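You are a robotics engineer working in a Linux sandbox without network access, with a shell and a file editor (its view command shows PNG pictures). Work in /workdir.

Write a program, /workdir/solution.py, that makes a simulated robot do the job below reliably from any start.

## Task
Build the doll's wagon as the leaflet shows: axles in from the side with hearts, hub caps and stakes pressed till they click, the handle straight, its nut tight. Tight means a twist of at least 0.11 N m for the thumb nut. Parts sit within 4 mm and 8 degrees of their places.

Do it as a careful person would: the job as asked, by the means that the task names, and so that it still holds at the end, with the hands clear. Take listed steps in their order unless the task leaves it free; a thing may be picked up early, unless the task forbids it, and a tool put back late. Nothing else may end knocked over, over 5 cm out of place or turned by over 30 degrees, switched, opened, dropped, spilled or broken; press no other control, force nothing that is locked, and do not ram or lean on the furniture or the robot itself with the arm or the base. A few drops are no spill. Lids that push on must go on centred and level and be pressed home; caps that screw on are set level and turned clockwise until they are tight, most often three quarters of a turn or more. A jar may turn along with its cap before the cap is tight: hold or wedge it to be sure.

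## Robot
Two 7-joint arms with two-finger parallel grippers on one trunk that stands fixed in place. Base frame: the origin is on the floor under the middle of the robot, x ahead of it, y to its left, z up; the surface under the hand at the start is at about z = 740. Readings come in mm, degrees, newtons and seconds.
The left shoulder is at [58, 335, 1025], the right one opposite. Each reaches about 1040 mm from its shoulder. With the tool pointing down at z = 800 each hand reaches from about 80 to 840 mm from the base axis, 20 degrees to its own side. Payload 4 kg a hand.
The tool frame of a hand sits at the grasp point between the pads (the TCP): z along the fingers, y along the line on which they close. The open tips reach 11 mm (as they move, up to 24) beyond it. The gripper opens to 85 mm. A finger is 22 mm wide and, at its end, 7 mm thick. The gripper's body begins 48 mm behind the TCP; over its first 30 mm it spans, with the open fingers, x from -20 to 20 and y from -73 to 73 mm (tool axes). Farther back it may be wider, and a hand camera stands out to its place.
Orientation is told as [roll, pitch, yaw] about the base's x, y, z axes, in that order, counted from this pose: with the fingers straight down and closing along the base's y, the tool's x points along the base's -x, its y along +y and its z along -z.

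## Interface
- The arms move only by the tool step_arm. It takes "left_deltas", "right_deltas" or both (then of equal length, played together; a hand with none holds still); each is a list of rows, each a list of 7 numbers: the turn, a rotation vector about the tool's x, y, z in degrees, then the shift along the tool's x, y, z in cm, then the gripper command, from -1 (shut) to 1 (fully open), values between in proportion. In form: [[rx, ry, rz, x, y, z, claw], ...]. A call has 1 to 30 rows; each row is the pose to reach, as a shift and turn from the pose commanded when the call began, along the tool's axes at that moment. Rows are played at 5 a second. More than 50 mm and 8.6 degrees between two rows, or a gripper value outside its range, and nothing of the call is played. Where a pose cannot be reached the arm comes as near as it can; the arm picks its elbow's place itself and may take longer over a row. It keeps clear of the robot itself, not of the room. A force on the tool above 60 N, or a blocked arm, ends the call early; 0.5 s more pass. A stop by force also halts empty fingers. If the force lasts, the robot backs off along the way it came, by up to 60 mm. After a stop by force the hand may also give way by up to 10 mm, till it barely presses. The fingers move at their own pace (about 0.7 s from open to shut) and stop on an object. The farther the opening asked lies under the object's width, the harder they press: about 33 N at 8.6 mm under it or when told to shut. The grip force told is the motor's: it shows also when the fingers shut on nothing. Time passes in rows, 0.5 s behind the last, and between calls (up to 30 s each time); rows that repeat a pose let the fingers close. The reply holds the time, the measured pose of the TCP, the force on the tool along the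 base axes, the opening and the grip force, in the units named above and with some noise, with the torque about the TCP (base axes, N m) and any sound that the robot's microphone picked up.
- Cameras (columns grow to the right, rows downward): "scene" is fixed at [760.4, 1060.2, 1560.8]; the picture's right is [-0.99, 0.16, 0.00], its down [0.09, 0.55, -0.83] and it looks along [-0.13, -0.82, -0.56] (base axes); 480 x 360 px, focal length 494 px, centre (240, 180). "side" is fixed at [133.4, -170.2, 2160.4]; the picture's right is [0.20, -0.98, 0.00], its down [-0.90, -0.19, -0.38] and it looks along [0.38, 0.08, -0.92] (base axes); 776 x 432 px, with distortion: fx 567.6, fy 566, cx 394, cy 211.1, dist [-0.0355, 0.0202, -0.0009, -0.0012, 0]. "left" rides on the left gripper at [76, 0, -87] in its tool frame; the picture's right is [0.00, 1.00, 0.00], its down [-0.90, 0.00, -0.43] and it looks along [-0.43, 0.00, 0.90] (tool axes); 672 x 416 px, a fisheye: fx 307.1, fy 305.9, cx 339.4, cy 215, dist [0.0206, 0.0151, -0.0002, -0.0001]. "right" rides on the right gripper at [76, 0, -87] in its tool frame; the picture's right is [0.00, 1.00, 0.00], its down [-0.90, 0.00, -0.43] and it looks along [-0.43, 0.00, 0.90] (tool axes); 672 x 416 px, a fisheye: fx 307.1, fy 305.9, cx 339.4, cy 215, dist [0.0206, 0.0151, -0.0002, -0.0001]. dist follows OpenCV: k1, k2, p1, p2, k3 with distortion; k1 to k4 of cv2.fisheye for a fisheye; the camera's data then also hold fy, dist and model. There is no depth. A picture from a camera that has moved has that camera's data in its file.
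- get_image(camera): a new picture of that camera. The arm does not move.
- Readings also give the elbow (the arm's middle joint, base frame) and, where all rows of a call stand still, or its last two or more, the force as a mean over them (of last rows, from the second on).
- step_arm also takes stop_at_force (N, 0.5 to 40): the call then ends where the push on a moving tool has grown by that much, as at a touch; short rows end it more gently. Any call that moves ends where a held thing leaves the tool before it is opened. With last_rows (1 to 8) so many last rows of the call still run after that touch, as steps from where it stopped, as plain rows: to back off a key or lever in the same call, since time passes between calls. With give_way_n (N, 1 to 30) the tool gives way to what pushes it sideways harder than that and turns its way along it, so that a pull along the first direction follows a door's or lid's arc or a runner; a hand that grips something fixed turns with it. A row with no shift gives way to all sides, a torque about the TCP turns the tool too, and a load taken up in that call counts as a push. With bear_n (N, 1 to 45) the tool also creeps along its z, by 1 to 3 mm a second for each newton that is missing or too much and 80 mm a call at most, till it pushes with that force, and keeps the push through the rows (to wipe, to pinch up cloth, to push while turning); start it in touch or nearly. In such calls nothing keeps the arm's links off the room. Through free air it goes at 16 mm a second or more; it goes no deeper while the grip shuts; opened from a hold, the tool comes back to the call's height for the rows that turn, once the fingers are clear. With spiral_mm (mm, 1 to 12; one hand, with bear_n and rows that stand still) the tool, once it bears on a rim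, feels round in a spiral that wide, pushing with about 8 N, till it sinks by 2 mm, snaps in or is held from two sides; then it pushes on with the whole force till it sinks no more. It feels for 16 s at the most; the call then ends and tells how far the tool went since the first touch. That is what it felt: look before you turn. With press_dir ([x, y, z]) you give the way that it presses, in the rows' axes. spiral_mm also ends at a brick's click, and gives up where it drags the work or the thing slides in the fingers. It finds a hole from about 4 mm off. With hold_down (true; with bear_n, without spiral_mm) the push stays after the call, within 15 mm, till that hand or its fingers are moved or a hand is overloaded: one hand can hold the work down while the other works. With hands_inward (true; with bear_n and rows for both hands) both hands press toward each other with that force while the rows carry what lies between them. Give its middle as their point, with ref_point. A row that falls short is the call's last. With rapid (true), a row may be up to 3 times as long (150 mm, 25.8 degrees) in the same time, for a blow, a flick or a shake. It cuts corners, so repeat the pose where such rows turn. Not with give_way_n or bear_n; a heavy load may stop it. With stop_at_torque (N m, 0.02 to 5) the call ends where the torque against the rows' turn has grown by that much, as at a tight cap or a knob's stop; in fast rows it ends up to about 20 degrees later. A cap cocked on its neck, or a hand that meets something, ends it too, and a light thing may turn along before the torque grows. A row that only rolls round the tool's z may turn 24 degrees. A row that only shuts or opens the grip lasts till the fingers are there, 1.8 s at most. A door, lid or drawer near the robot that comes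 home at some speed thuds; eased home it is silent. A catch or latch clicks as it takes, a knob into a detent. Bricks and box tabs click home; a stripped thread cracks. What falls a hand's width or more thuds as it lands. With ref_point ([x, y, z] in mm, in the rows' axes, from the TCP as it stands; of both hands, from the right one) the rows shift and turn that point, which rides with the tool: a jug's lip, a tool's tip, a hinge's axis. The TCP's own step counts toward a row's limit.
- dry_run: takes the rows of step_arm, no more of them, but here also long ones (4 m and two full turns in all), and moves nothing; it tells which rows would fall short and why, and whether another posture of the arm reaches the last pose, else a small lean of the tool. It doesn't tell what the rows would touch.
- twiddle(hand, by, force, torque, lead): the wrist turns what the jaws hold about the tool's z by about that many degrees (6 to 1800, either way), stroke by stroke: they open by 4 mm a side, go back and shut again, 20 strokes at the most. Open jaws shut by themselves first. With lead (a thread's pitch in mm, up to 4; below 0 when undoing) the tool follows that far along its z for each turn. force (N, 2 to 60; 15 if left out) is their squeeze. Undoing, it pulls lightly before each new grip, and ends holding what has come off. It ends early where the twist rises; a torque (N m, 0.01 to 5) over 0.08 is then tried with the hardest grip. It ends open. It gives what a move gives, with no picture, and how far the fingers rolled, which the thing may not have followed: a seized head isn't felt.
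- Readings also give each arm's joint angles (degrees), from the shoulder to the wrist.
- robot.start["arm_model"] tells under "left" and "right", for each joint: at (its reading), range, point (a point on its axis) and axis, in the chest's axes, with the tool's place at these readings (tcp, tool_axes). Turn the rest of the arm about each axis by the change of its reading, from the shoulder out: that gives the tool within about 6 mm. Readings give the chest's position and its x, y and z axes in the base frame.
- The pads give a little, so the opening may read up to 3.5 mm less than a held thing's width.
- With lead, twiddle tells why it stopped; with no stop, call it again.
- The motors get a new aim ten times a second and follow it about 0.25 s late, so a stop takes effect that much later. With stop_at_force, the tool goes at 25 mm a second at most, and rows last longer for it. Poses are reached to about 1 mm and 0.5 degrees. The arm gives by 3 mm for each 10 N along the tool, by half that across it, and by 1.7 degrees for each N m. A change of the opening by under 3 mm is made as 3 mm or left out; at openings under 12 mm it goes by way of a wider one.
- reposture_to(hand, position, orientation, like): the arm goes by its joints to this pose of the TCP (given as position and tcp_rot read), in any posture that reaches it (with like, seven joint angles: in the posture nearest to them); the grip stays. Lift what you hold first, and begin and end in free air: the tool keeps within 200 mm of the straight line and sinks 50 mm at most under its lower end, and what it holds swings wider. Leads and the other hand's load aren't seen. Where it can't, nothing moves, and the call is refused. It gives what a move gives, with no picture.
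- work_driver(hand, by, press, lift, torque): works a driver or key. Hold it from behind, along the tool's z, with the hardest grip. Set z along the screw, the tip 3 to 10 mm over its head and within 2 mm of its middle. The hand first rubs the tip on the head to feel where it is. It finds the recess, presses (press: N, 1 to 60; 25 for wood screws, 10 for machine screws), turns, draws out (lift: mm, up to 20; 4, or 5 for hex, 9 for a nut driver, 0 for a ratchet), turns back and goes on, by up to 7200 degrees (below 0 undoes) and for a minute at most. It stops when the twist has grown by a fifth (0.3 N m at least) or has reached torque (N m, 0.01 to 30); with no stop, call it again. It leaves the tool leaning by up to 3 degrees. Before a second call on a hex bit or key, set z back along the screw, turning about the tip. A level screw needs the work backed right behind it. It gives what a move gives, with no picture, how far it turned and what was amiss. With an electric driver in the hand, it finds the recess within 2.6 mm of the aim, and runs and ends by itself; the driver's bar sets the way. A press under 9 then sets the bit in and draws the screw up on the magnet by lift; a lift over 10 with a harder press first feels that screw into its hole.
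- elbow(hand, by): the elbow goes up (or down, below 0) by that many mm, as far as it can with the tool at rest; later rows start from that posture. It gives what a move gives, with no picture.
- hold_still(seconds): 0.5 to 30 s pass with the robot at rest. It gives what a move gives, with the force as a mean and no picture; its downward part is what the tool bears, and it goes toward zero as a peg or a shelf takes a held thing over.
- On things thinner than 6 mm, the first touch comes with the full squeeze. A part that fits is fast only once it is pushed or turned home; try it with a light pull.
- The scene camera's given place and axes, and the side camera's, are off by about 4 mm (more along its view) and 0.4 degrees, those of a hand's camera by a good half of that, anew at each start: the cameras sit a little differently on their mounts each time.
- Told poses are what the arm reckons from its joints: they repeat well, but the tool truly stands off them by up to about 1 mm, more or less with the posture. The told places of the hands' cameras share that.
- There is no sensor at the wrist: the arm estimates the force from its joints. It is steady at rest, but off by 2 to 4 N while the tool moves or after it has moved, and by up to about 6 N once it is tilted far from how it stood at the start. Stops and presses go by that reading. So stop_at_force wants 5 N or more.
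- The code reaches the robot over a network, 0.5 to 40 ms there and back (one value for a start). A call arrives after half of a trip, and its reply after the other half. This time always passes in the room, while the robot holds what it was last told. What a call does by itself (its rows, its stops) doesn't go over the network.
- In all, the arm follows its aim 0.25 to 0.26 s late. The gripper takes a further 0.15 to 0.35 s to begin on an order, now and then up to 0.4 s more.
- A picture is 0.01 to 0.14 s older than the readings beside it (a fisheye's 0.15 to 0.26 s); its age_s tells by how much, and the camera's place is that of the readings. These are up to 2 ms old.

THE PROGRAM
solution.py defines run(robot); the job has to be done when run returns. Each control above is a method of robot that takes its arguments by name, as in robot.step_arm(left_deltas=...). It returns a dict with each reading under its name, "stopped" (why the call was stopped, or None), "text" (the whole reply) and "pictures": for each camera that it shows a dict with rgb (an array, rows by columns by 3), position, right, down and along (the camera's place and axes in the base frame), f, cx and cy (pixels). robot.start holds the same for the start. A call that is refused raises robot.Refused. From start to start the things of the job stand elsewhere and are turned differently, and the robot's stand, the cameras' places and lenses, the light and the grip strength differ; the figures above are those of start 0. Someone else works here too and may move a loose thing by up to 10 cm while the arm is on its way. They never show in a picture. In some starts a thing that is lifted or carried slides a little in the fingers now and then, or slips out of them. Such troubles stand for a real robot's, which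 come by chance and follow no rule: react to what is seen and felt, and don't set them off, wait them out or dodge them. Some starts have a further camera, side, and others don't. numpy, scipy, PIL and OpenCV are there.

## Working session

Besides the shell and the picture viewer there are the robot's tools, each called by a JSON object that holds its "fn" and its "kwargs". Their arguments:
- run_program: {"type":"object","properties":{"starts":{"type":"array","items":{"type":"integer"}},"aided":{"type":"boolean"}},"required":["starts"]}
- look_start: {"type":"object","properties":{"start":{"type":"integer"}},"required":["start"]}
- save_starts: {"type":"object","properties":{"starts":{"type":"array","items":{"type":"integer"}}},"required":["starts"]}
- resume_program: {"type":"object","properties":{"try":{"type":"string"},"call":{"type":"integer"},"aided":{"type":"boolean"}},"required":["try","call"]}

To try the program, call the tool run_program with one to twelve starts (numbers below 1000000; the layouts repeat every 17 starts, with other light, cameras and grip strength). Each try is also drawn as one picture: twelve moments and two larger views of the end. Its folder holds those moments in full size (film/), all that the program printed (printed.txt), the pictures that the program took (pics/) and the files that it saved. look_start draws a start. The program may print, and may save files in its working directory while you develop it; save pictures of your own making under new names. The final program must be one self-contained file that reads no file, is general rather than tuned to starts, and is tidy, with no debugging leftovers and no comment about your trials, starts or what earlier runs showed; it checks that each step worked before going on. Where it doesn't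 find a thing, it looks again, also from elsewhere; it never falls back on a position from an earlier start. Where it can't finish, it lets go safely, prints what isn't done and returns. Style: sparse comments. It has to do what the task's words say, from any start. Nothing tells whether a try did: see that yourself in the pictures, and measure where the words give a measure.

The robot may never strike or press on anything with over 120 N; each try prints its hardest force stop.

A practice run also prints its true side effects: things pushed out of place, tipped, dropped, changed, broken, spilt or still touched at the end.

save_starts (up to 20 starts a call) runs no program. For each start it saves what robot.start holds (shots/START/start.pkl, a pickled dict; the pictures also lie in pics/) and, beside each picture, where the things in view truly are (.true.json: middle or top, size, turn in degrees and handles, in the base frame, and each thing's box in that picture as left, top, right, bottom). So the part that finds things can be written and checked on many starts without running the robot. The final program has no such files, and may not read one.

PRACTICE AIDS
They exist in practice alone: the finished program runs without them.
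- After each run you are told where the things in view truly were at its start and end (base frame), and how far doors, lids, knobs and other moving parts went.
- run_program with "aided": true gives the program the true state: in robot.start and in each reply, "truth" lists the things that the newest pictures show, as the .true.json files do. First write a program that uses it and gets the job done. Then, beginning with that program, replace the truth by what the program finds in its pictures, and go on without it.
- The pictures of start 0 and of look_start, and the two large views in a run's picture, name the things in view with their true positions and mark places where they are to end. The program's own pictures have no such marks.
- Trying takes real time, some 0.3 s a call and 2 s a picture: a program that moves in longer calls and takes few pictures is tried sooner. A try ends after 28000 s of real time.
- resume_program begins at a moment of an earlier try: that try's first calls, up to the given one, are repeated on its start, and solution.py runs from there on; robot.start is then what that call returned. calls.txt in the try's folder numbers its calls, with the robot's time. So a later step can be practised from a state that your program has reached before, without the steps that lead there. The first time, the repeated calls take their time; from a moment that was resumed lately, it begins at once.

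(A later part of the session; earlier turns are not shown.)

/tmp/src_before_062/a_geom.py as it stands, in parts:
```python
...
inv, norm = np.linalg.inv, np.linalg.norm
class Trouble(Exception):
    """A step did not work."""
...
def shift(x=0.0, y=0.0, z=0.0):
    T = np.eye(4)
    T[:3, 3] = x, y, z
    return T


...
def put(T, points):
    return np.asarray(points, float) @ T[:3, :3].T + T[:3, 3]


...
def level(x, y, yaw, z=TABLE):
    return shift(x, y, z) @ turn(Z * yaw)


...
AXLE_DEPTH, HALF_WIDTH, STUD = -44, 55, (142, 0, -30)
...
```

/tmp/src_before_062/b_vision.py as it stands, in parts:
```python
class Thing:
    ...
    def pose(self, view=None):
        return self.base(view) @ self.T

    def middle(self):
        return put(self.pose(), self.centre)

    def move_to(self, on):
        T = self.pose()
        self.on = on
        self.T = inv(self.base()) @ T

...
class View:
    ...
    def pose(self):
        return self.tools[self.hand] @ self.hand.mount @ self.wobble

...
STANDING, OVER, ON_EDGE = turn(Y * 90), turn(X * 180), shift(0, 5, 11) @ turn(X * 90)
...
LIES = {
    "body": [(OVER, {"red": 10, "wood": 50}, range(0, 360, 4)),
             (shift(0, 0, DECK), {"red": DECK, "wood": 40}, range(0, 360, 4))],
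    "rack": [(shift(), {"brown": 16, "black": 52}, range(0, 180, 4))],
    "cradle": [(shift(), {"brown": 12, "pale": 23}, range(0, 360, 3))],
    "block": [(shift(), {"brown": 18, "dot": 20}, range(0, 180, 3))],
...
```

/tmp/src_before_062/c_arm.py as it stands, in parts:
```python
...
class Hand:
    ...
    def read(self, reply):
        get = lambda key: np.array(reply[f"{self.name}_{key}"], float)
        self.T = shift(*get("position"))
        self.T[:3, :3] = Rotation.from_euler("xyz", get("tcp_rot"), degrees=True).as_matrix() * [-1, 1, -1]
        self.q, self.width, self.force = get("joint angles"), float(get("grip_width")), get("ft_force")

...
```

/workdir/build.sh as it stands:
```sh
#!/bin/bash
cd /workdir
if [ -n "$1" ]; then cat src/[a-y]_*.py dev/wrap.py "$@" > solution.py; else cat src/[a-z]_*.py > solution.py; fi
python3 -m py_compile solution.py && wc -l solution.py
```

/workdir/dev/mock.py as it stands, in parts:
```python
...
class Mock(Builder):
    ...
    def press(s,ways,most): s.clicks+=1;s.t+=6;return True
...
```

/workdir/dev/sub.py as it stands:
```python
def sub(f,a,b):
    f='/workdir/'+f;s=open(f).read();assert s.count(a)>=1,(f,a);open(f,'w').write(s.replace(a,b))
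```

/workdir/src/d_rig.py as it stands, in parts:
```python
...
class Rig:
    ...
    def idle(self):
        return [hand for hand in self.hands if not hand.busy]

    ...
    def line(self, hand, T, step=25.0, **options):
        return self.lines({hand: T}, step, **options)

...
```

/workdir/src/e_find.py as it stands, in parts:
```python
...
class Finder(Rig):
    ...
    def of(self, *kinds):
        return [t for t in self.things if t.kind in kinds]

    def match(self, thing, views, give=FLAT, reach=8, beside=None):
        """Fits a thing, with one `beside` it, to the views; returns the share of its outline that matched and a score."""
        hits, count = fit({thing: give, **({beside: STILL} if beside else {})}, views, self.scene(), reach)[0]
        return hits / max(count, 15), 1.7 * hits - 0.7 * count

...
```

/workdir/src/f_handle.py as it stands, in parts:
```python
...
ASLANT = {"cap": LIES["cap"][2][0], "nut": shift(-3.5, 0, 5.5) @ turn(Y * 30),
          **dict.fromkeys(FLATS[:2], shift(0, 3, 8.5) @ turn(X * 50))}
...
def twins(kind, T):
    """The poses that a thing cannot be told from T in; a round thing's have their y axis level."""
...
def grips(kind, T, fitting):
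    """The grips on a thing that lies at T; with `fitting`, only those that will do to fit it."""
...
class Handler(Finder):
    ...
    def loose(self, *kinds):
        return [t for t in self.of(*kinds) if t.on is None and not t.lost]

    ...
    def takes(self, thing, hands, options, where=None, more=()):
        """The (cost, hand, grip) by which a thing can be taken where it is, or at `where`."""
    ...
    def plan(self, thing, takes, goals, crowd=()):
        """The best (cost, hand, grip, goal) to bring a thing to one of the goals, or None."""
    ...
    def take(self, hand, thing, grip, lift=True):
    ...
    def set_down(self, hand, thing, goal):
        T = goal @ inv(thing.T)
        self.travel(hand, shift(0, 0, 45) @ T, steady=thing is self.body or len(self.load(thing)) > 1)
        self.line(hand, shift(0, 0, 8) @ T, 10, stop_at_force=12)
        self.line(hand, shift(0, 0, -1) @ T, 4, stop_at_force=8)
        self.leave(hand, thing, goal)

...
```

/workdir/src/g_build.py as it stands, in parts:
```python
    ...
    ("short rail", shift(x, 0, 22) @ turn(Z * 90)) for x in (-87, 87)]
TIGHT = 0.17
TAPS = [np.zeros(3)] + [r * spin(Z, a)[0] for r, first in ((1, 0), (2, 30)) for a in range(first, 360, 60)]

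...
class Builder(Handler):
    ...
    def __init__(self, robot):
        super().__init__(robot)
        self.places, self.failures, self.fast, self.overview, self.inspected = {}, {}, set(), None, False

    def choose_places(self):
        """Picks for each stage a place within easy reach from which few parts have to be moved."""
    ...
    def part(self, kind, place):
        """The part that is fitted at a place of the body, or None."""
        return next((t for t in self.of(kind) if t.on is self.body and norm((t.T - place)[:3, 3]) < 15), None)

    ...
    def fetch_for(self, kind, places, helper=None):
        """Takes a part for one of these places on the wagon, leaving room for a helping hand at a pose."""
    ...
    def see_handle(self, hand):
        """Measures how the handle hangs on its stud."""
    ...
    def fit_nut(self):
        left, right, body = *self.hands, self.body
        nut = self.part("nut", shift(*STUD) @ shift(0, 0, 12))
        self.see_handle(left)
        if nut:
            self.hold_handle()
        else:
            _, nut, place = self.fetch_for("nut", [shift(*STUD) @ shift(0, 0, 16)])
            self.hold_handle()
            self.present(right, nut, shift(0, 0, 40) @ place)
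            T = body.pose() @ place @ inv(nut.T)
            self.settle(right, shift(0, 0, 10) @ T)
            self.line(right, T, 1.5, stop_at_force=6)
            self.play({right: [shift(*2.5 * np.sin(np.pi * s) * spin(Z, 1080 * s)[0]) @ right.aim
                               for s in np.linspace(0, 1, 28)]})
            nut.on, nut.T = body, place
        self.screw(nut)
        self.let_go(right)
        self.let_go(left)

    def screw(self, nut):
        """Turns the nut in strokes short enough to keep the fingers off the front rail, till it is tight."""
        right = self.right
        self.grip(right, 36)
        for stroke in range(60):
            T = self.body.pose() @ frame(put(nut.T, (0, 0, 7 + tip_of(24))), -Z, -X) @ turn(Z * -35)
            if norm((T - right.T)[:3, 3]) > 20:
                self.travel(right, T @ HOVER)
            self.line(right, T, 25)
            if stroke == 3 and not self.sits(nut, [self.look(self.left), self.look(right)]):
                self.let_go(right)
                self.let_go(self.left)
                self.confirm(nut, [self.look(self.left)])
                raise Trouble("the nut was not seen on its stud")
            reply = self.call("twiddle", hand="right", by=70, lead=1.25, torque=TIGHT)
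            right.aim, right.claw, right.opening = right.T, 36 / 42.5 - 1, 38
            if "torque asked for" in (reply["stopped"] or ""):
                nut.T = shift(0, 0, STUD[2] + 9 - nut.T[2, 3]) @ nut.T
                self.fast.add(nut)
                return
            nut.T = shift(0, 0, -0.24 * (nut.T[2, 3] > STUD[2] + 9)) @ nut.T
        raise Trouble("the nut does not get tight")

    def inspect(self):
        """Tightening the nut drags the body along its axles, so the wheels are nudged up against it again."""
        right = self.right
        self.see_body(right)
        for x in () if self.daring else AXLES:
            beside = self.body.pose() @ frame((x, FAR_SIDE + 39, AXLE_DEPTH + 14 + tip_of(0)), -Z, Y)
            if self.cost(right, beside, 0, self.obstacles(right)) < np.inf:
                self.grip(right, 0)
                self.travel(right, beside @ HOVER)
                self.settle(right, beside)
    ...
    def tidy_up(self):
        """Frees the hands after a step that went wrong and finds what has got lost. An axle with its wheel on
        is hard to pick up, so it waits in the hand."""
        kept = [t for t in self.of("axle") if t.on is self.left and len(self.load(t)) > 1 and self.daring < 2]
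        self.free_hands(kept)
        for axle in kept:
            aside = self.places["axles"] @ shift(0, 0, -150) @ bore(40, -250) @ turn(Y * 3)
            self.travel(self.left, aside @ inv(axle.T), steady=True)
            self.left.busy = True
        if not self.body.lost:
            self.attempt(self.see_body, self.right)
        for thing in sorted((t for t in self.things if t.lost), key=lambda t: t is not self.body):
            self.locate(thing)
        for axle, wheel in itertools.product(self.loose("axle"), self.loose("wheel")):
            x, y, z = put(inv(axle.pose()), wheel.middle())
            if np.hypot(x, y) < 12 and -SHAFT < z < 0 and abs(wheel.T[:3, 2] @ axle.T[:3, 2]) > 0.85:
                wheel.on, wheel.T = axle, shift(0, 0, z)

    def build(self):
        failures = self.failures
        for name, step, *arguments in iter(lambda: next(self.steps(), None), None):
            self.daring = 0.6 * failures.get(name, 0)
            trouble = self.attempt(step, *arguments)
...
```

View /tmp/a.png

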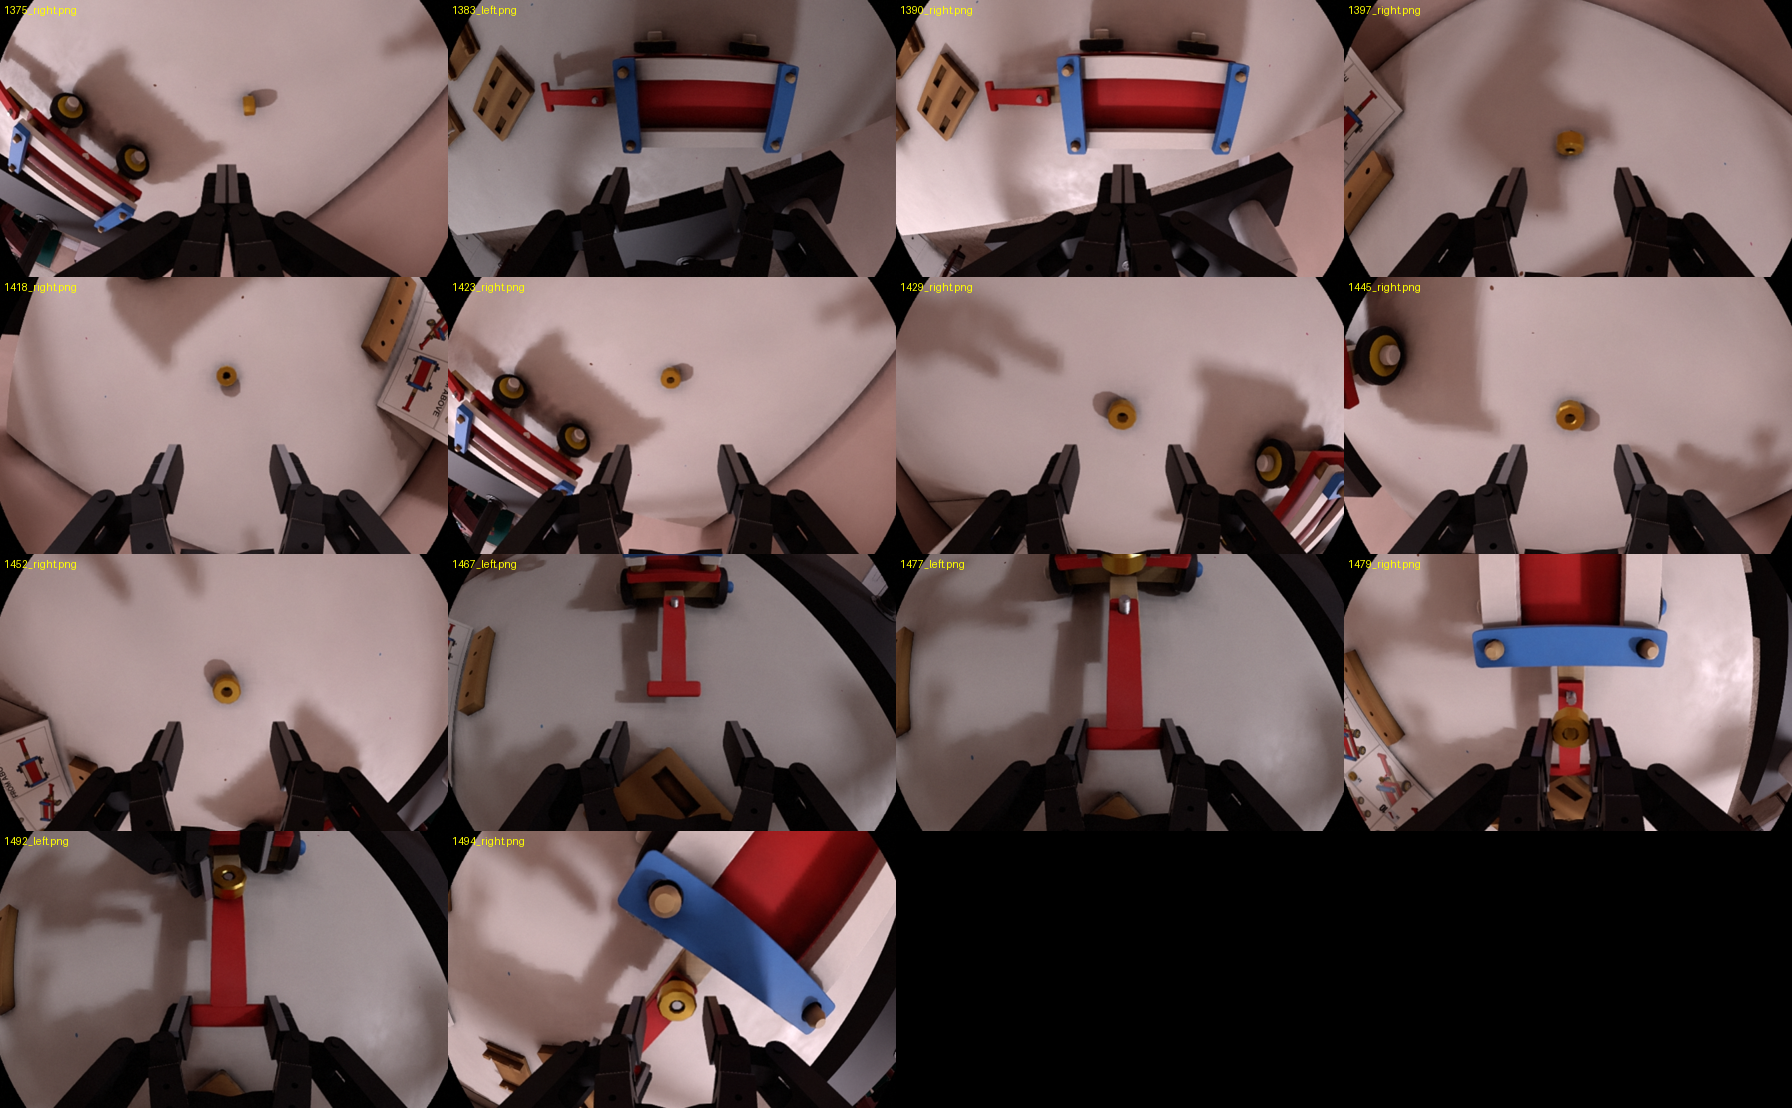

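View /tmp/b.png

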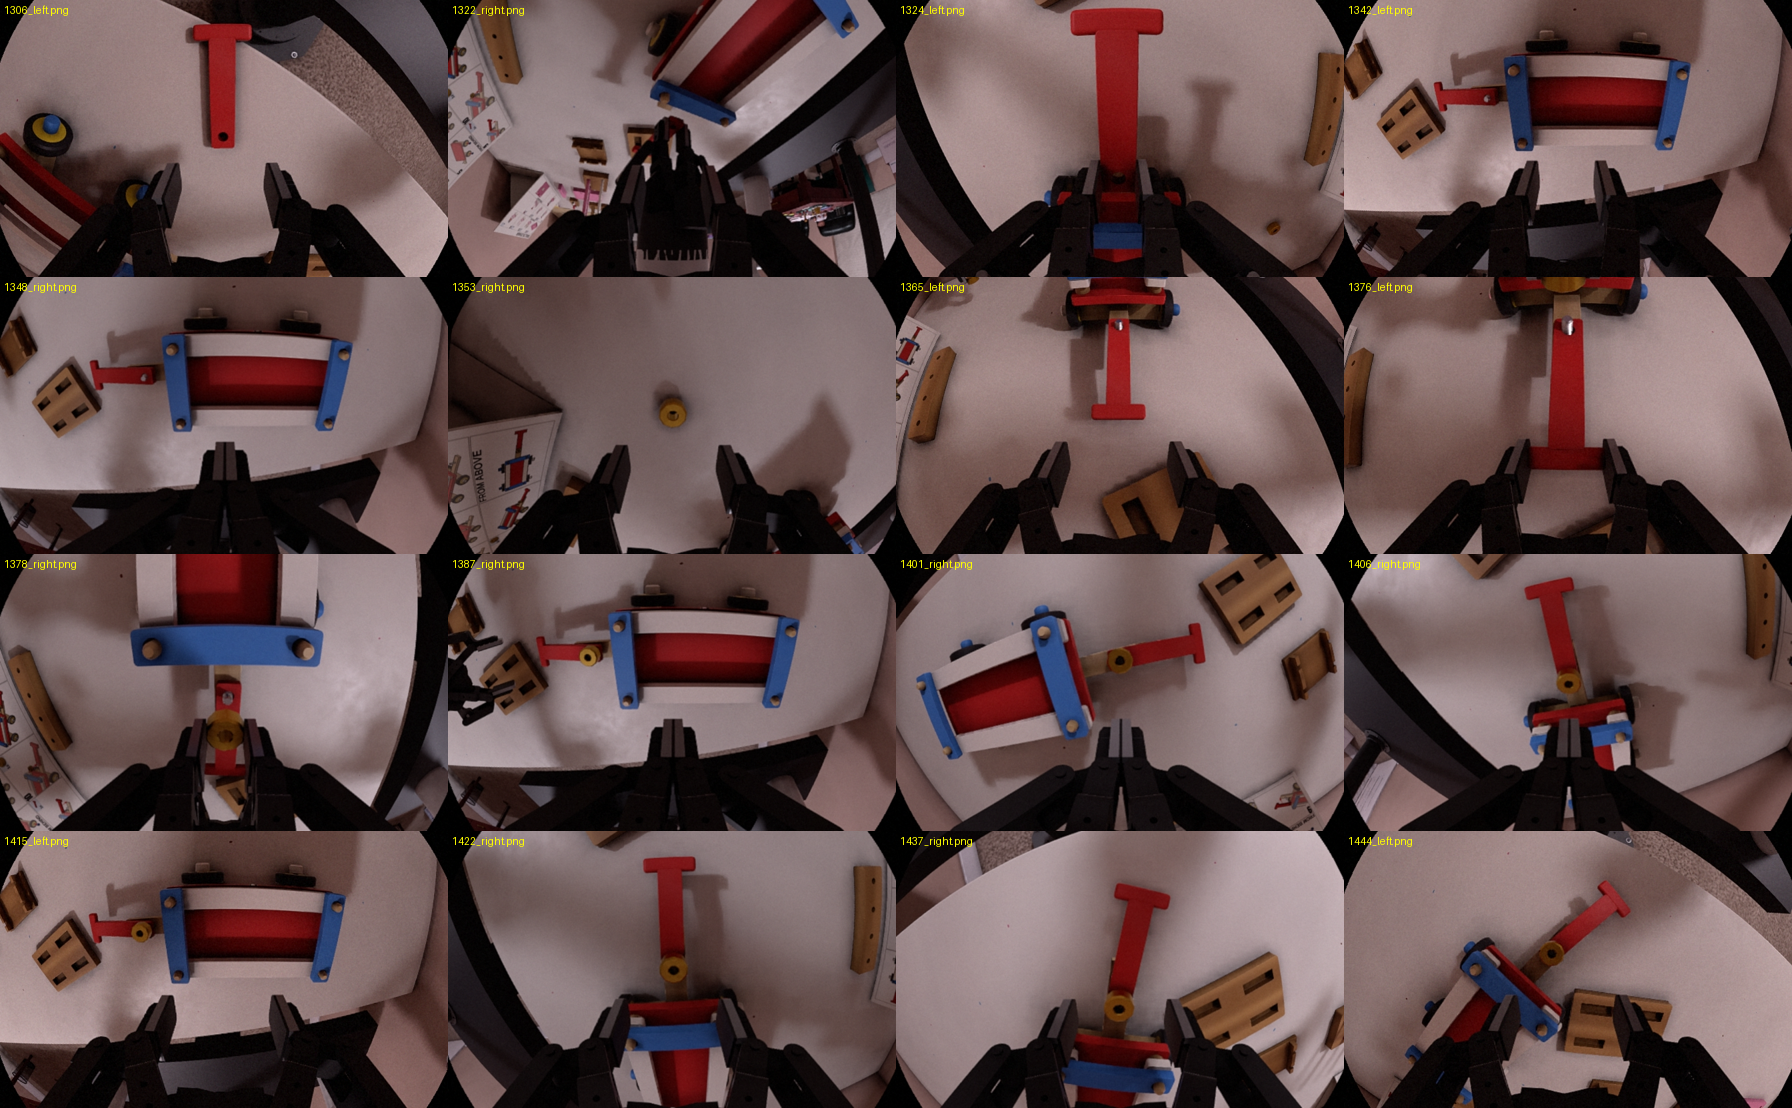

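```bash
cd /workdir && python3 - <<'E'
from PIL import Image, ImageDraw
import glob,os,re
S=Image.new('RGB',(1200,800))
for i,(run,pick) in enumerate((('066_start2086',None),('066_start2085',0),('065_start2079',0))):
    fs={int(re.match(r'\d+',os.path.basename(f)).group()):f for f in glob.glob(f'runs/{run}/pics/*.png')}
    ks=sorted(fs)
    if pick is None: l,r=1492,1494
    else:
        l=[k for k in ks if 'left' in fs[k]][-1]; r=[k for k in ks if k>l][0]
    print(run,l,r,ks[-6:])
    S.paste(Image.open(fs[l]).convert('RGB').crop((280,10,410,140)).resize((400,400),Image.LANCZOS),(i*400,0))
    S.paste(Image.open(fs[r]).convert('RGB').crop((280,190,410,320)).resize((400,400),Image.LANCZOS),(i*400,400))
S.save('/tmp/c.png')
E
sed -n 1410,1432p runs/066_start2086/calls.txt | tr '\n' ';'
```

```text
066_start2086 1492 1494 [2568, 2688, 2694, 2700, 2717, 2719]
066_start2085 1197 1199 [1184, 1197, 1199, 1267, 1286, 1301]
065_start2079 1574 1576 [1561, 1574, 1576, 1644, 1664, 1681]
1410 2563.1 s step_arm;1411 2569.2 s step_arm;1412 2570.7 s step_arm;1413 2573.1 s step_arm;1414 2575.7 s twiddle;1415 2577.6 s step_arm;1416 2580.2 s twiddle;1417 2582.1 s step_arm;1418 2584.7 s twiddle;1419 2586.0 s step_arm;1420 2587.0 s hold_still;1421 2587.0 s get_image;1422 2588.0 s hold_still;1423 2588.0 s get_image;1424 2590.7 s twiddle;1425 2592.6 s step_arm;1426 2595.2 s twiddle;1427 2597.2 s step_arm;1428 2599.8 s twiddle;1429 2601.1 s step_arm;1430 2603.7 s twiddle;1431 2605.6 s step_arm;1432 2608.2 s twiddle;
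```

View /tmp/c.png

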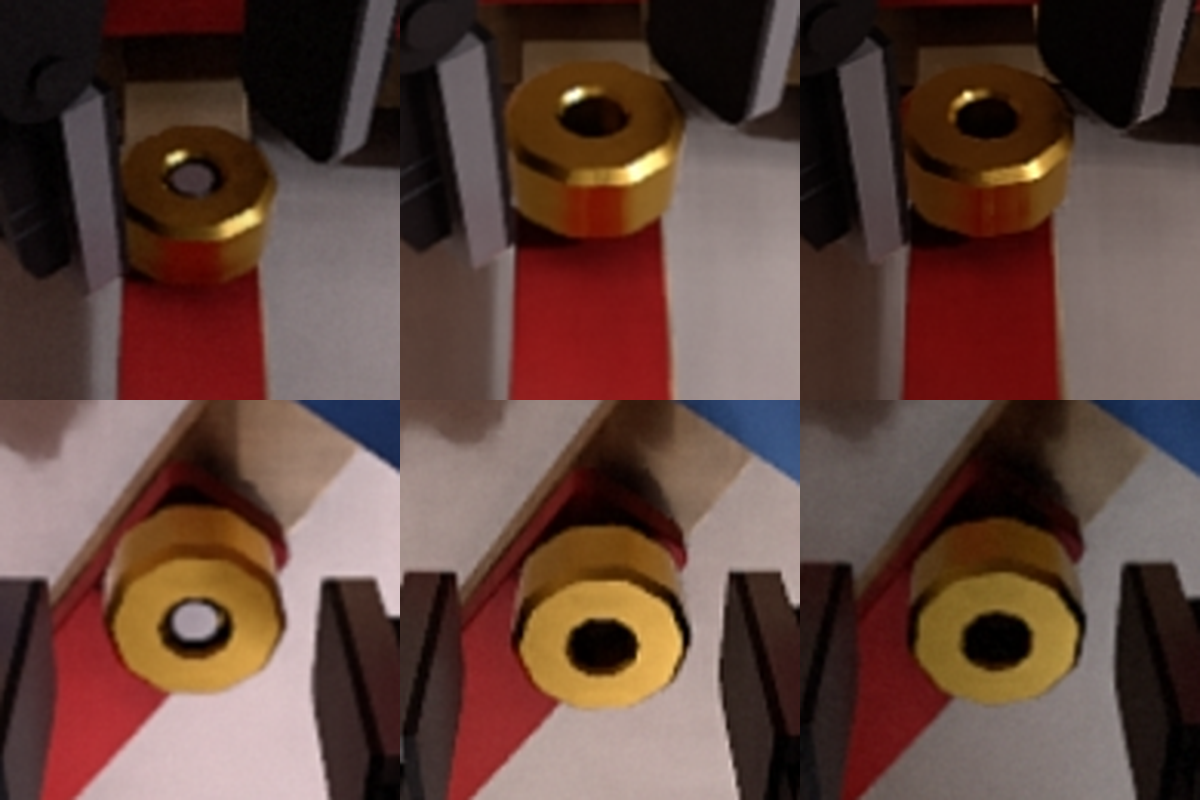

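```bash
cd /workdir && cp -r src /tmp/src_v1 && python3 - <<'E'
exec(open('dev/sub.py').read())
f='src/g_build.py'
sub(f,'''TIGHT = 0.17
''','''TIGHT, THREAD_START = 0.17, shift(*STUD) @ shift(0, 0, 16)
''')
sub(f,'''self.inspected = {}, {}, set(), None, False
''','''self.inspected = {}, {}, set(), None, False
        self.unthreaded = False
''')
sub(f,'''        self.see_handle(left)
        if nut:
''','''        if self.unthreaded:
            self.unthreaded = False
            self.flip(self.of("nut")[0])
        self.see_handle(left)
        if nut:
''')
sub(f,'''self.fetch_for("nut", [shift(*STUD) @ shift(0, 0, 16)])''','''self.fetch_for("nut", [THREAD_START])''')
sub(f,'''        """Turns the nut in strokes short enough to keep the fingers off the front rail, till it is tight."""
''','''        """Turns the nut in strokes short enough to keep the fingers off the front rail, till it is tight.
        If it has not caught the thread, it is lifted off again."""
''')
sub(f,'for stroke in range(60):','for stroke in range(50):')
sub(f,'''        raise Trouble("the nut does not get tight")
''','''        self.line(right, T, 25)
        self.grip(right, 0)
        place = nut.T
        nut.move_to(right)
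        self.unthreaded = not self.line(right, shift(0, 0, 25) @ T, 2.5, stop_at_force=12)
        if not self.unthreaded:
            nut.on, nut.T = self.body, place
        raise Trouble("the nut does not get tight")

    def flip(self, nut):
        """Turns the nut over on the table, by way of its rim."""
        over, up = shift(0, 0, 14) @ OVER, Z
        for lie in (LIES["nut"][1][0], ASLANT["nut"] @ over):
            nut.T = nut.T if nut.T[:3, 2] @ up > 0 else nut.T @ over
            goals = [T for yaw in range(0, 360, 30) for T in twins("nut", level(*nut.middle()[:2], yaw) @ lie)[:2]]
            options = [grip for grip in grips("nut", nut.T, False) if grip.twin[2, 2] > 0]
            choice = self.plan(nut, self.takes(nut, self.idle(), options), goals)
            if choice is None:
                raise Trouble("the nut cannot be turned over")
            _, hand, grip, goal = choice
            self.take(hand, nut, grip)
            self.set_down(hand, nut, goal)
            up = goal[:3, 2]
''')
sub(f,'''                wheel.on, wheel.T = axle, shift(0, 0, z)
''','''                wheel.on, wheel.T = axle, shift(0, 0, z)
        for nut in self.loose("nut") if self.part("handle", shift(*STUD)) else ():
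            x, y, z = put(inv(self.body.pose()), nut.middle()) - STUD
            if np.hypot(x, y) < 8 and z > 5:
                nut.on, nut.T, nut.propped = self.body, THREAD_START, False
''')
E
cat mk; grep -n "twiddle" -A6 dev/mock.py | head -30; grep -n "def locate\|locate" dev/mock.py; tail -32 dev/mock.py
```

```text
#!/bin/bash
cd /workdir; rm -f /tmp/mk_*.txt
echo "$@" | tr ' ' '\n' | OMP_NUM_THREADS=1 xargs -P2 -I{} sh -c 'timeout 270 python3 -u dev/mock.py {} > /tmp/mk_{}.txt 2>&1'
for a in "$@"; do grep -v -E "^=====|HANDS 3" /tmp/mk_$a.txt | cut -c1-${W:-260} | uniq -c | sed 's/^ *1 //' | head -${H:-9}; done
30:        if control=='twiddle':
31-            s.stroke+=1;s.t+=4
32-            if s.stroke>5: r['stopped']='torque asked for';s.t+=27*6
33-        if control=='reposture_to':
34-            h=getattr(s,k['hand']);h.q=np.array(k['like']);0
35-        if control=='step_arm':
36-            for h in s.hands:
92:    def locate(s,t):
        v=super().both_views(h,t,T)
        if len(v)<2: s.note('ONE VIEW',t.kind)
        return v
    def recognise(s,*a): return True
    def locate(s,t):
        t.lost=False
        if t.kind=='nut' and .5<abs(t.T[2,2])<.9: t.T=level(*t.middle()[:2],0)
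        if t.kind in FLATS and .5<abs(t.T[2,2])<.9: t.T=level(*t.middle()[:2],heading(t.T[:3,0]));t.propped=False
    def press(s,ways,most): s.clicks+=1;s.t+=6;return True
    def move_aside(s,t):
        if s.relays>16: raise SystemError('relays '+s.step+t.kind)
        s.relays+=1;super().move_aside(t)
    def tidy_up(s):
        s.fails=getattr(s,'fails',0)+1
        if s.fails>2: raise SystemError('fails')
        super().tidy_up()
    def steps(s):
        for x in super().steps():
            if s.step!=x[0] and x[0] in('second front wheel','rear left stake','last check'): s.ims.append(topmap(s.things+s.fixed[1:],s.name+' '+x[0]))
            s.step=x[0];yield x
if __name__=='__main__':
    ims=[]
    for a in sys.argv[1:]:
        n,_,seed=a.partition('.')
        job=Mock(glob.glob(f'/workdir/runs/03[67]_start{n}/mark_survey.pkl')[0],int(seed or 0));t0=time.time();job.name=a
        print('=====',a)
        try:
            job.choose_places();print({k:(*map(int,P[:2,3].round()),round(heading(P[:3,0]))) for k,P in job.places.items()})
            job.failures={};job.build()
        except Exception: print(traceback.format_exc()[-(1 if 'SystemError' in traceback.format_exc() else 8)*50:]);job.ims=[topmap(job.things+job.fixed[1:],a,1,job.left.pieces()+job.right.pieces())];pickle.dump([(t.kind,t.pose(),t.propped) for t in job.things],open('/tmp/last.pkl','wb'))
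        print('\n'.join(job.notes[:14]));print(a,'left',len(list(job.steps())),'relays',job.relays,'sim',round(job.t),'cpu',round(time.time()-t0));ims+=job.ims[:2];sys.stdout.flush()
    if ims: sheet(ims,f'/workdir/v/m{a}.png',W=1900)
```

```bash
cd /workdir && cp dev/mock.py /tmp/mock_keep.py && sed -i "s/if s.stroke>5: r\['stopped'\]/if s.stroke>55: r['stopped']/" dev/mock.py && python3 - <<'E'
p='dev/mock.py';t=open(p).read()
t=t.replace("    def press(s,ways,most)","    def set_down(s,h,t,goal):\n        if t.kind=='nut': print('nut down',h.name,t.pose()[:3,2].round(2),'->',goal[:3,2].round(2),goal[:3,3].round())\n        super().set_down(h,t,goal)\n    def press(s,ways,most)")
open(p,'w').write(t)
E
H=16 W=200 ./mk 0 3
```

```text
{'axles': (490, -110, 0), 'wheels': (490, -150, 180), 'upright': (480, -160, 80)}
nut down right [-0.  0.  1.] -> [0. 0. 1.] [ 430. -387.  740.]
      3 thumb nut: 'Mock' object has no attribute 'unthreaded'
      7 thumb nut: fails
0 left 2 relays 6 sim 1534 cpu 46
{'axles': (490, -150, 10), 'wheels': (490, -130, 180), 'upright': (500, -140, 80)}
      3 thumb nut: 'Mock' object has no attribute 'unthreaded'
      7 thumb nut: fails
3 left 2 relays 4 sim 1625 cpu 34
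```

```bash
cd /workdir && sed -i 's/job.failures={};job.build()/job.failures={};job.unthreaded=False;job.build()/' dev/mock.py && H=16 W=200 ./mk 0 3
```

```text
{'axles': (490, -110, 0), 'wheels': (490, -150, 180), 'upright': (480, -160, 80)}
nut down right [-0.  0.  1.] -> [0. 0. 1.] [ 430. -387.  740.]
thumb nut: the nut does not get tight
nut down right [-0. -0.  1.] -> [0. 0. 1.] [410.  73. 740.]
nut down left [-0.  0.  1.] -> [0.87 0.5  0.  ] [404.  70. 752.]
nut down left [0.87 0.5  0.  ] -> [ 0.43  0.25 -0.87] [407.  71. 758.]
last check: HIT right wheel -5 ['attempt2223', 'inspect2145'] [0, 1] [417. -79. 804.]
last check: HIT right wheel -5 ['attempt2223', 'inspect2145'] [0, 1] [ 396. -201.  804.]
0 left 0 relays 6 sim 2356 cpu 57
{'axles': (490, -150, 10), 'wheels': (490, -130, 180), 'upright': (500, -140, 80)}
thumb nut: the nut does not get tight
nut down right [0. 0. 1.] -> [0. 0. 1.] [410.  72. 740.]
nut down left [-0. -0.  1.] -> [-0.5  -0.87  0.  ] [414.  78. 752.]
nut down left [-0.5  -0.87  0.  ] -> [ 0.43  0.25 -0.87] [407.  70. 758.]
last check: HIT right wheel -5 ['attempt2223', 'inspect2145'] [0, 1] [437. -59. 804.]
last check: HIT right wheel -5 ['attempt2223', 'inspect2145'] [0, 1] [ 416. -181.  804.]
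3 left 0 relays 4 sim 2449 cpu 45
```

```bash
cd /workdir && cp /tmp/mock_keep.py dev/mock.py && python3 - <<'E'
exec(open('dev/sub.py').read())
sub('src/g_build.py','        if self.unthreaded:\n            self.unthreaded = False','        if self.unthreaded and not nut:\n            self.unthreaded = False')
E
./build.sh && diff /tmp/final_v1.py solution.py | grep -c '^[<>]' && python3 -c "import solution; print(solution.THREAD_START[:3,3])"
```

```text
2240 solution.py
39
[142.   0. -14.]
```

{"fn": "run_program", "kwargs": {"starts": [2093,2094,2095,2096]}}

```text
start 2093: the program ran to its end; ended at 2967 s after 1551 calls; force stops 0; side effects: none; picture: runs/067_start2093/film.png
truly, at the start (base frame, mm): doll wagon body middle [644.0, 26.0, 768.0], turned 86.0 degrees; wagon axle middle [674.0, 298.0, 761.0], turned -180.0 degrees; wagon wheel middle [562.0, 301.0, 774.0], turned -90.0 degrees; wagon wheel middle [562.0, 221.0, 774.0], turned -90.0 degrees; wagon axle middle [718.0, 298.0, 761.0], turned -180.0 degrees; wagon wheel middle [618.0, 301.0, 774.0], turned -90.0 degrees; wagon wheel middle [618.0, 221.0, 774.0], turned -90.0 degrees; long side rail middle [584.0, -295.0, 745.0], turned -1.0 degrees; short end rail middle [749.0, -216.0, 745.0], turned -95.0 degrees; long side rail middle [534.0, -415.0, 745.0], turned 56.0 degrees; short end rail middle [743.0, -356.0, 745.0], turned -113.0 degrees; wagon handle middle [500.0, -12.0, 744.0], turned -111.0 degrees; hub cap middle [763.0, 110.0, 746.0], turned -143.0 degrees; hub cap middle [610.0, -199.0, 746.0], turned 157.0 degrees; corner stake middle [760.0, 329.0, 748.0], turned 153.0 degrees; corner stake middle [542.0, -177.0, 748.0], turned -93.0 degrees
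truly, at the end (base frame, mm): doll wagon body middle [515.0, -73.0, 782.0], turned 80.0 degrees; wagon axle middle [520.0, -48.0, 767.0], turned 80.0 degrees; wagon wheel middle [581.0, -59.0, 768.0], turned -100.0 degrees; wagon wheel middle [436.0, -159.0, 768.0], turned -100.0 degrees; wagon axle middle [500.0, -170.0, 767.0], turned -100.0 degrees; wagon wheel middle [561.0, -180.0, 768.0], turned -99.0 degrees; wagon wheel middle [456.0, -37.0, 768.0], turned -100.0 degrees; long side rail middle [550.0, -116.0, 827.0], turned -99.0 degrees; short end rail middle [523.0, -24.0, 837.0], turned -9.0 degrees; long side rail middle [468.0, -101.0, 827.0], turned 80.0 degrees; short end rail middle [495.0, -195.0, 837.0], turned 170.0 degrees; wagon handle middle [539.0, 72.0, 784.0], turned 80.0 degrees; hub cap middle [423.0, -157.0, 767.0], turned -99.0 degrees; hub cap middle [443.0, -35.0, 767.0], turned -100.0 degrees; corner stake middle [453.0, -187.0, 826.0], turned 125.0 degrees; corner stake middle [536.0, -201.0, 826.0], turned -70.0 degrees
second front wheel: something slipped from the left hand
turning the wagon over: something slipped from the right hand
turning the wagon over: something slipped from the left hand
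rear left stake: something slipped from the right hand
front left stake: something slipped from the right hand
The wagon is built.

start 2094: the program ran to its end; ended at 2859 s after 1540 calls; force stops 0; side effects: none; picture: runs/067_start2094/film.png
truly, at the start (base frame, mm): doll wagon body middle [605.0, 49.0, 768.0], turned 90.0 degrees; wagon axle middle [700.0, 371.0, 761.0], turned -175.0 degrees; wagon wheel middle [501.0, 398.0, 774.0], turned -103.0 degrees; wagon wheel middle [484.0, 320.0, 774.0], turned -103.0 degrees; wagon axle middle [744.0, 375.0, 761.0], turned -175.0 degrees; wagon wheel middle [556.0, 386.0, 774.0], turned -103.0 degrees; wagon wheel middle [538.0, 308.0, 774.0], turned -103.0 degrees; long side rail middle [540.0, -224.0, 745.0], turned 8.0 degrees; short end rail middle [651.0, -372.0, 745.0], turned -147.0 degrees; long side rail middle [554.0, -300.0, 745.0], turned 178.0 degrees; short end rail middle [706.0, -192.0, 745.0], turned 61.0 degrees; wagon handle middle [416.0, 49.0, 744.0], turned 28.0 degrees; hub cap middle [689.0, 163.0, 746.0], turned -18.0 degrees; hub cap middle [506.0, 198.0, 746.0], turned -82.0 degrees; corner stake middle [691.0, 228.0, 748.0], turned -6.0 degrees; corner stake middle [438.0, 179.0, 748.0], turned 131.0 degrees
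truly, at the end (base frame, mm): doll wagon body middle [511.0, -99.0, 782.0], turned 80.0 degrees; wagon axle middle [517.0, -74.0, 767.0], turned 79.0 degrees; wagon wheel middle [556.0, -206.0, 768.0], turned 80.0 degrees; wagon wheel middle [431.0, -183.0, 768.0], turned -101.0 degrees; wagon axle middle [494.0, -195.0, 767.0], turned -101.0 degrees; wagon wheel middle [577.0, -85.0, 768.0], turned 79.0 degrees; wagon wheel middle [452.0, -61.0, 768.0], turned -101.0 degrees; long side rail middle [465.0, -126.0, 827.0], turned 80.0 degrees; short end rail middle [521.0, -49.0, 837.0], turned 169.0 degrees; long side rail middle [545.0, -142.0, 827.0], turned 80.0 degrees; short end rail middle [490.0, -219.0, 837.0], turned 169.0 degrees; wagon handle middle [539.0, 46.0, 784.0], turned 79.0 degrees; hub cap middle [417.0, -181.0, 767.0], turned -101.0 degrees; hub cap middle [439.0, -59.0, 767.0], turned -101.0 degrees; corner stake middle [479.0, -41.0, 826.0], turned 95.0 degrees; corner stake middle [448.0, -212.0, 826.0], turned 49.0 degrees
second front wheel: the wheel is not where it was
handle: the handle is not where it was
The wagon is built.

start 2095: the program ran to its end; ended at 2869 s after 1435 calls; force stops 0; side effects: none; picture: runs/067_start2095/film.png
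truly, at the start (base frame, mm): doll wagon body middle [598.0, -77.0, 768.0], turned 90.0 degrees; wagon axle middle [729.0, 286.0, 761.0], turned 166.0 degrees; wagon wheel middle [466.0, 310.0, 774.0], turned -66.0 degrees; wagon wheel middle [499.0, 237.0, 774.0], turned -66.0 degrees; wagon axle middle [772.0, 275.0, 761.0], turned 166.0 degrees; wagon wheel middle [517.0, 333.0, 774.0], turned -66.0 degrees; wagon wheel middle [550.0, 260.0, 774.0], turned -66.0 degrees; long side rail middle [578.0, -317.0, 745.0], turned 9.0 degrees; short end rail middle [797.0, -365.0, 745.0], turned -82.0 degrees; long side rail middle [591.0, -526.0, 745.0], turned 29.0 degrees; short end rail middle [738.0, -322.0, 745.0], turned -97.0 degrees; wagon handle middle [439.0, -148.0, 744.0], turned 125.0 degrees; hub cap middle [588.0, 122.0, 746.0], turned -61.0 degrees; hub cap middle [436.0, 75.0, 746.0], turned -166.0 degrees; corner stake middle [752.0, 130.0, 748.0], turned 15.0 degrees; corner stake middle [467.0, -144.0, 752.0], turned -4.0 degrees
truly, at the end (base frame, mm): doll wagon body middle [491.0, -119.0, 782.0], turned 79.0 degrees; wagon axle middle [497.0, -94.0, 767.0], turned 79.0 degrees; wagon wheel middle [410.0, -203.0, 768.0], turned 78.0 degrees; wagon wheel middle [557.0, -106.0, 768.0], turned -101.0 degrees; wagon axle middle [473.0, -215.0, 767.0], turned 79.0 degrees; wagon wheel middle [433.0, -81.0, 768.0], turned 79.0 degrees; wagon wheel middle [535.0, -227.0, 768.0], turned 80.0 degrees; long side rail middle [443.0, -145.0, 827.0], turned 79.0 degrees; short end rail middle [501.0, -69.0, 837.0], turned 169.0 degrees; long side rail middle [525.0, -162.0, 827.0], turned -101.0 degrees; short end rail middle [467.0, -239.0, 837.0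], turned -11.0 degrees; wagon handle middle [519.0, 26.0, 784.0], turned 79.0 degrees; hub cap middle [396.0, -200.0, 767.0], turned -101.0 degrees; hub cap middle [419.0, -79.0, 767.0], turned -101.0 degrees; corner stake middle [542.0, -77.0, 826.0], turned -117.0 degrees; corner stake middle [509.0, -247.0, 826.0], turned -159.0 degrees
front axle: something slipped from the right hand
front right stake: something slipped from the right hand
handle: something slipped from the left hand
The wagon is built.

start 2096: the program ran to its end; ended at 1420 s after 646 calls; force stops 0; side effects: none; picture: runs/067_start2096/film.png
truly, at the start (base frame, mm): doll wagon body middle [605.0, -51.0, 768.0], turned 90.0 degrees; wagon axle middle [749.0, 267.0, 761.0], turned -178.0 degrees; wagon wheel middle [487.0, 293.0, 774.0], turned -84.0 degrees; wagon wheel middle [495.0, 214.0, 774.0], turned -84.0 degrees; wagon axle middle [793.0, 268.0, 761.0], turned -178.0 degrees; wagon wheel middle [543.0, 299.0, 774.0], turned -84.0 degrees; wagon wheel middle [550.0, 219.0, 774.0], turned -84.0 degrees; long side rail middle [602.0, -350.0, 745.0], turned -3.0 degrees; short end rail middle [467.0, -173.0, 745.0], turned -138.0 degrees; long side rail middle [608.0, -462.0, 745.0], turned -148.0 degrees; short end rail middle [809.0, -360.0, 745.0], turned 2.0 degrees; wagon handle middle [657.0, -232.0, 744.0], turned -4.0 degrees; hub cap middle [342.0, 69.0, 746.0], turned 155.0 degrees; hub cap middle [612.0, 120.0, 746.0], turned -139.0 degrees; corner stake middle [491.0, 85.0, 748.0], turned -146.0 degrees; corner stake middle [506.0, -283.0, 748.0], turned 35.0 degrees
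truly, at the end (base frame, mm): doll wagon body middle [507.0, -170.0, 768.0], turned 0.0 degrees; wagon axle middle [533.0, -170.0, 783.0], turned -180.0 degrees; wagon wheel middle [468.0, 274.0, 774.0], turned -58.0 degrees; wagon wheel middle [522.0, 213.0, 774.0], turned -57.0 degrees; wagon axle middle [553.0, 312.0, 758.0], turned -78.0 degrees; wagon wheel middle [533.0, -108.0, 782.0], turned 0.0 degrees; wagon wheel middle [566.0, 238.0, 774.0], turned -58.0 degrees; long side rail middle [602.0, -350.0, 745.0], turned -3.0 degrees; short end rail middle [451.0, -388.0, 745.0], turned 150.0 degrees; long side rail middle [608.0, -462.0, 745.0], turned -148.0 degrees; short end rail middle [809.0, -360.0, 745.0], turned 2.0 degrees; wagon handle middle [657.0, -232.0, 744.0], turned -4.0 degrees; hub cap middle [342.0, 69.0, 746.0], turned 155.0 degrees; hub cap middle [612.0, 120.0, 746.0], turned -139.0 degrees; corner stake middle [491.0, 85.0, 748.0], turned -146.0 degrees; corner stake middle [506.0, -283.0, 748.0], turned 35.0 degrees
front axle: the wheel is not on the axle
rear axle: something slipped from the left hand
rear axle: the axle cannot be taken
rear axle: the axle cannot be taken
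rear axle: the axle cannot be taken
rear axle: the axle cannot be taken
rear axle: the axle cannot be taken
rear axle: the axle cannot be taken
rear axle: the axle cannot be taken
rear axle: the axle cannot be taken
rear axle: the axle cannot be taken
Not done: rear axle, second front wheel, second rear wheel, front hub cap, rear hub cap, turning the wagon over, rear left stake, rear right stake, front left stake, front right stake, pressing the left stakes, pressing the right stakes, right rail, left rail, rear rail, front rail, handle, thumb nut, last check.
```

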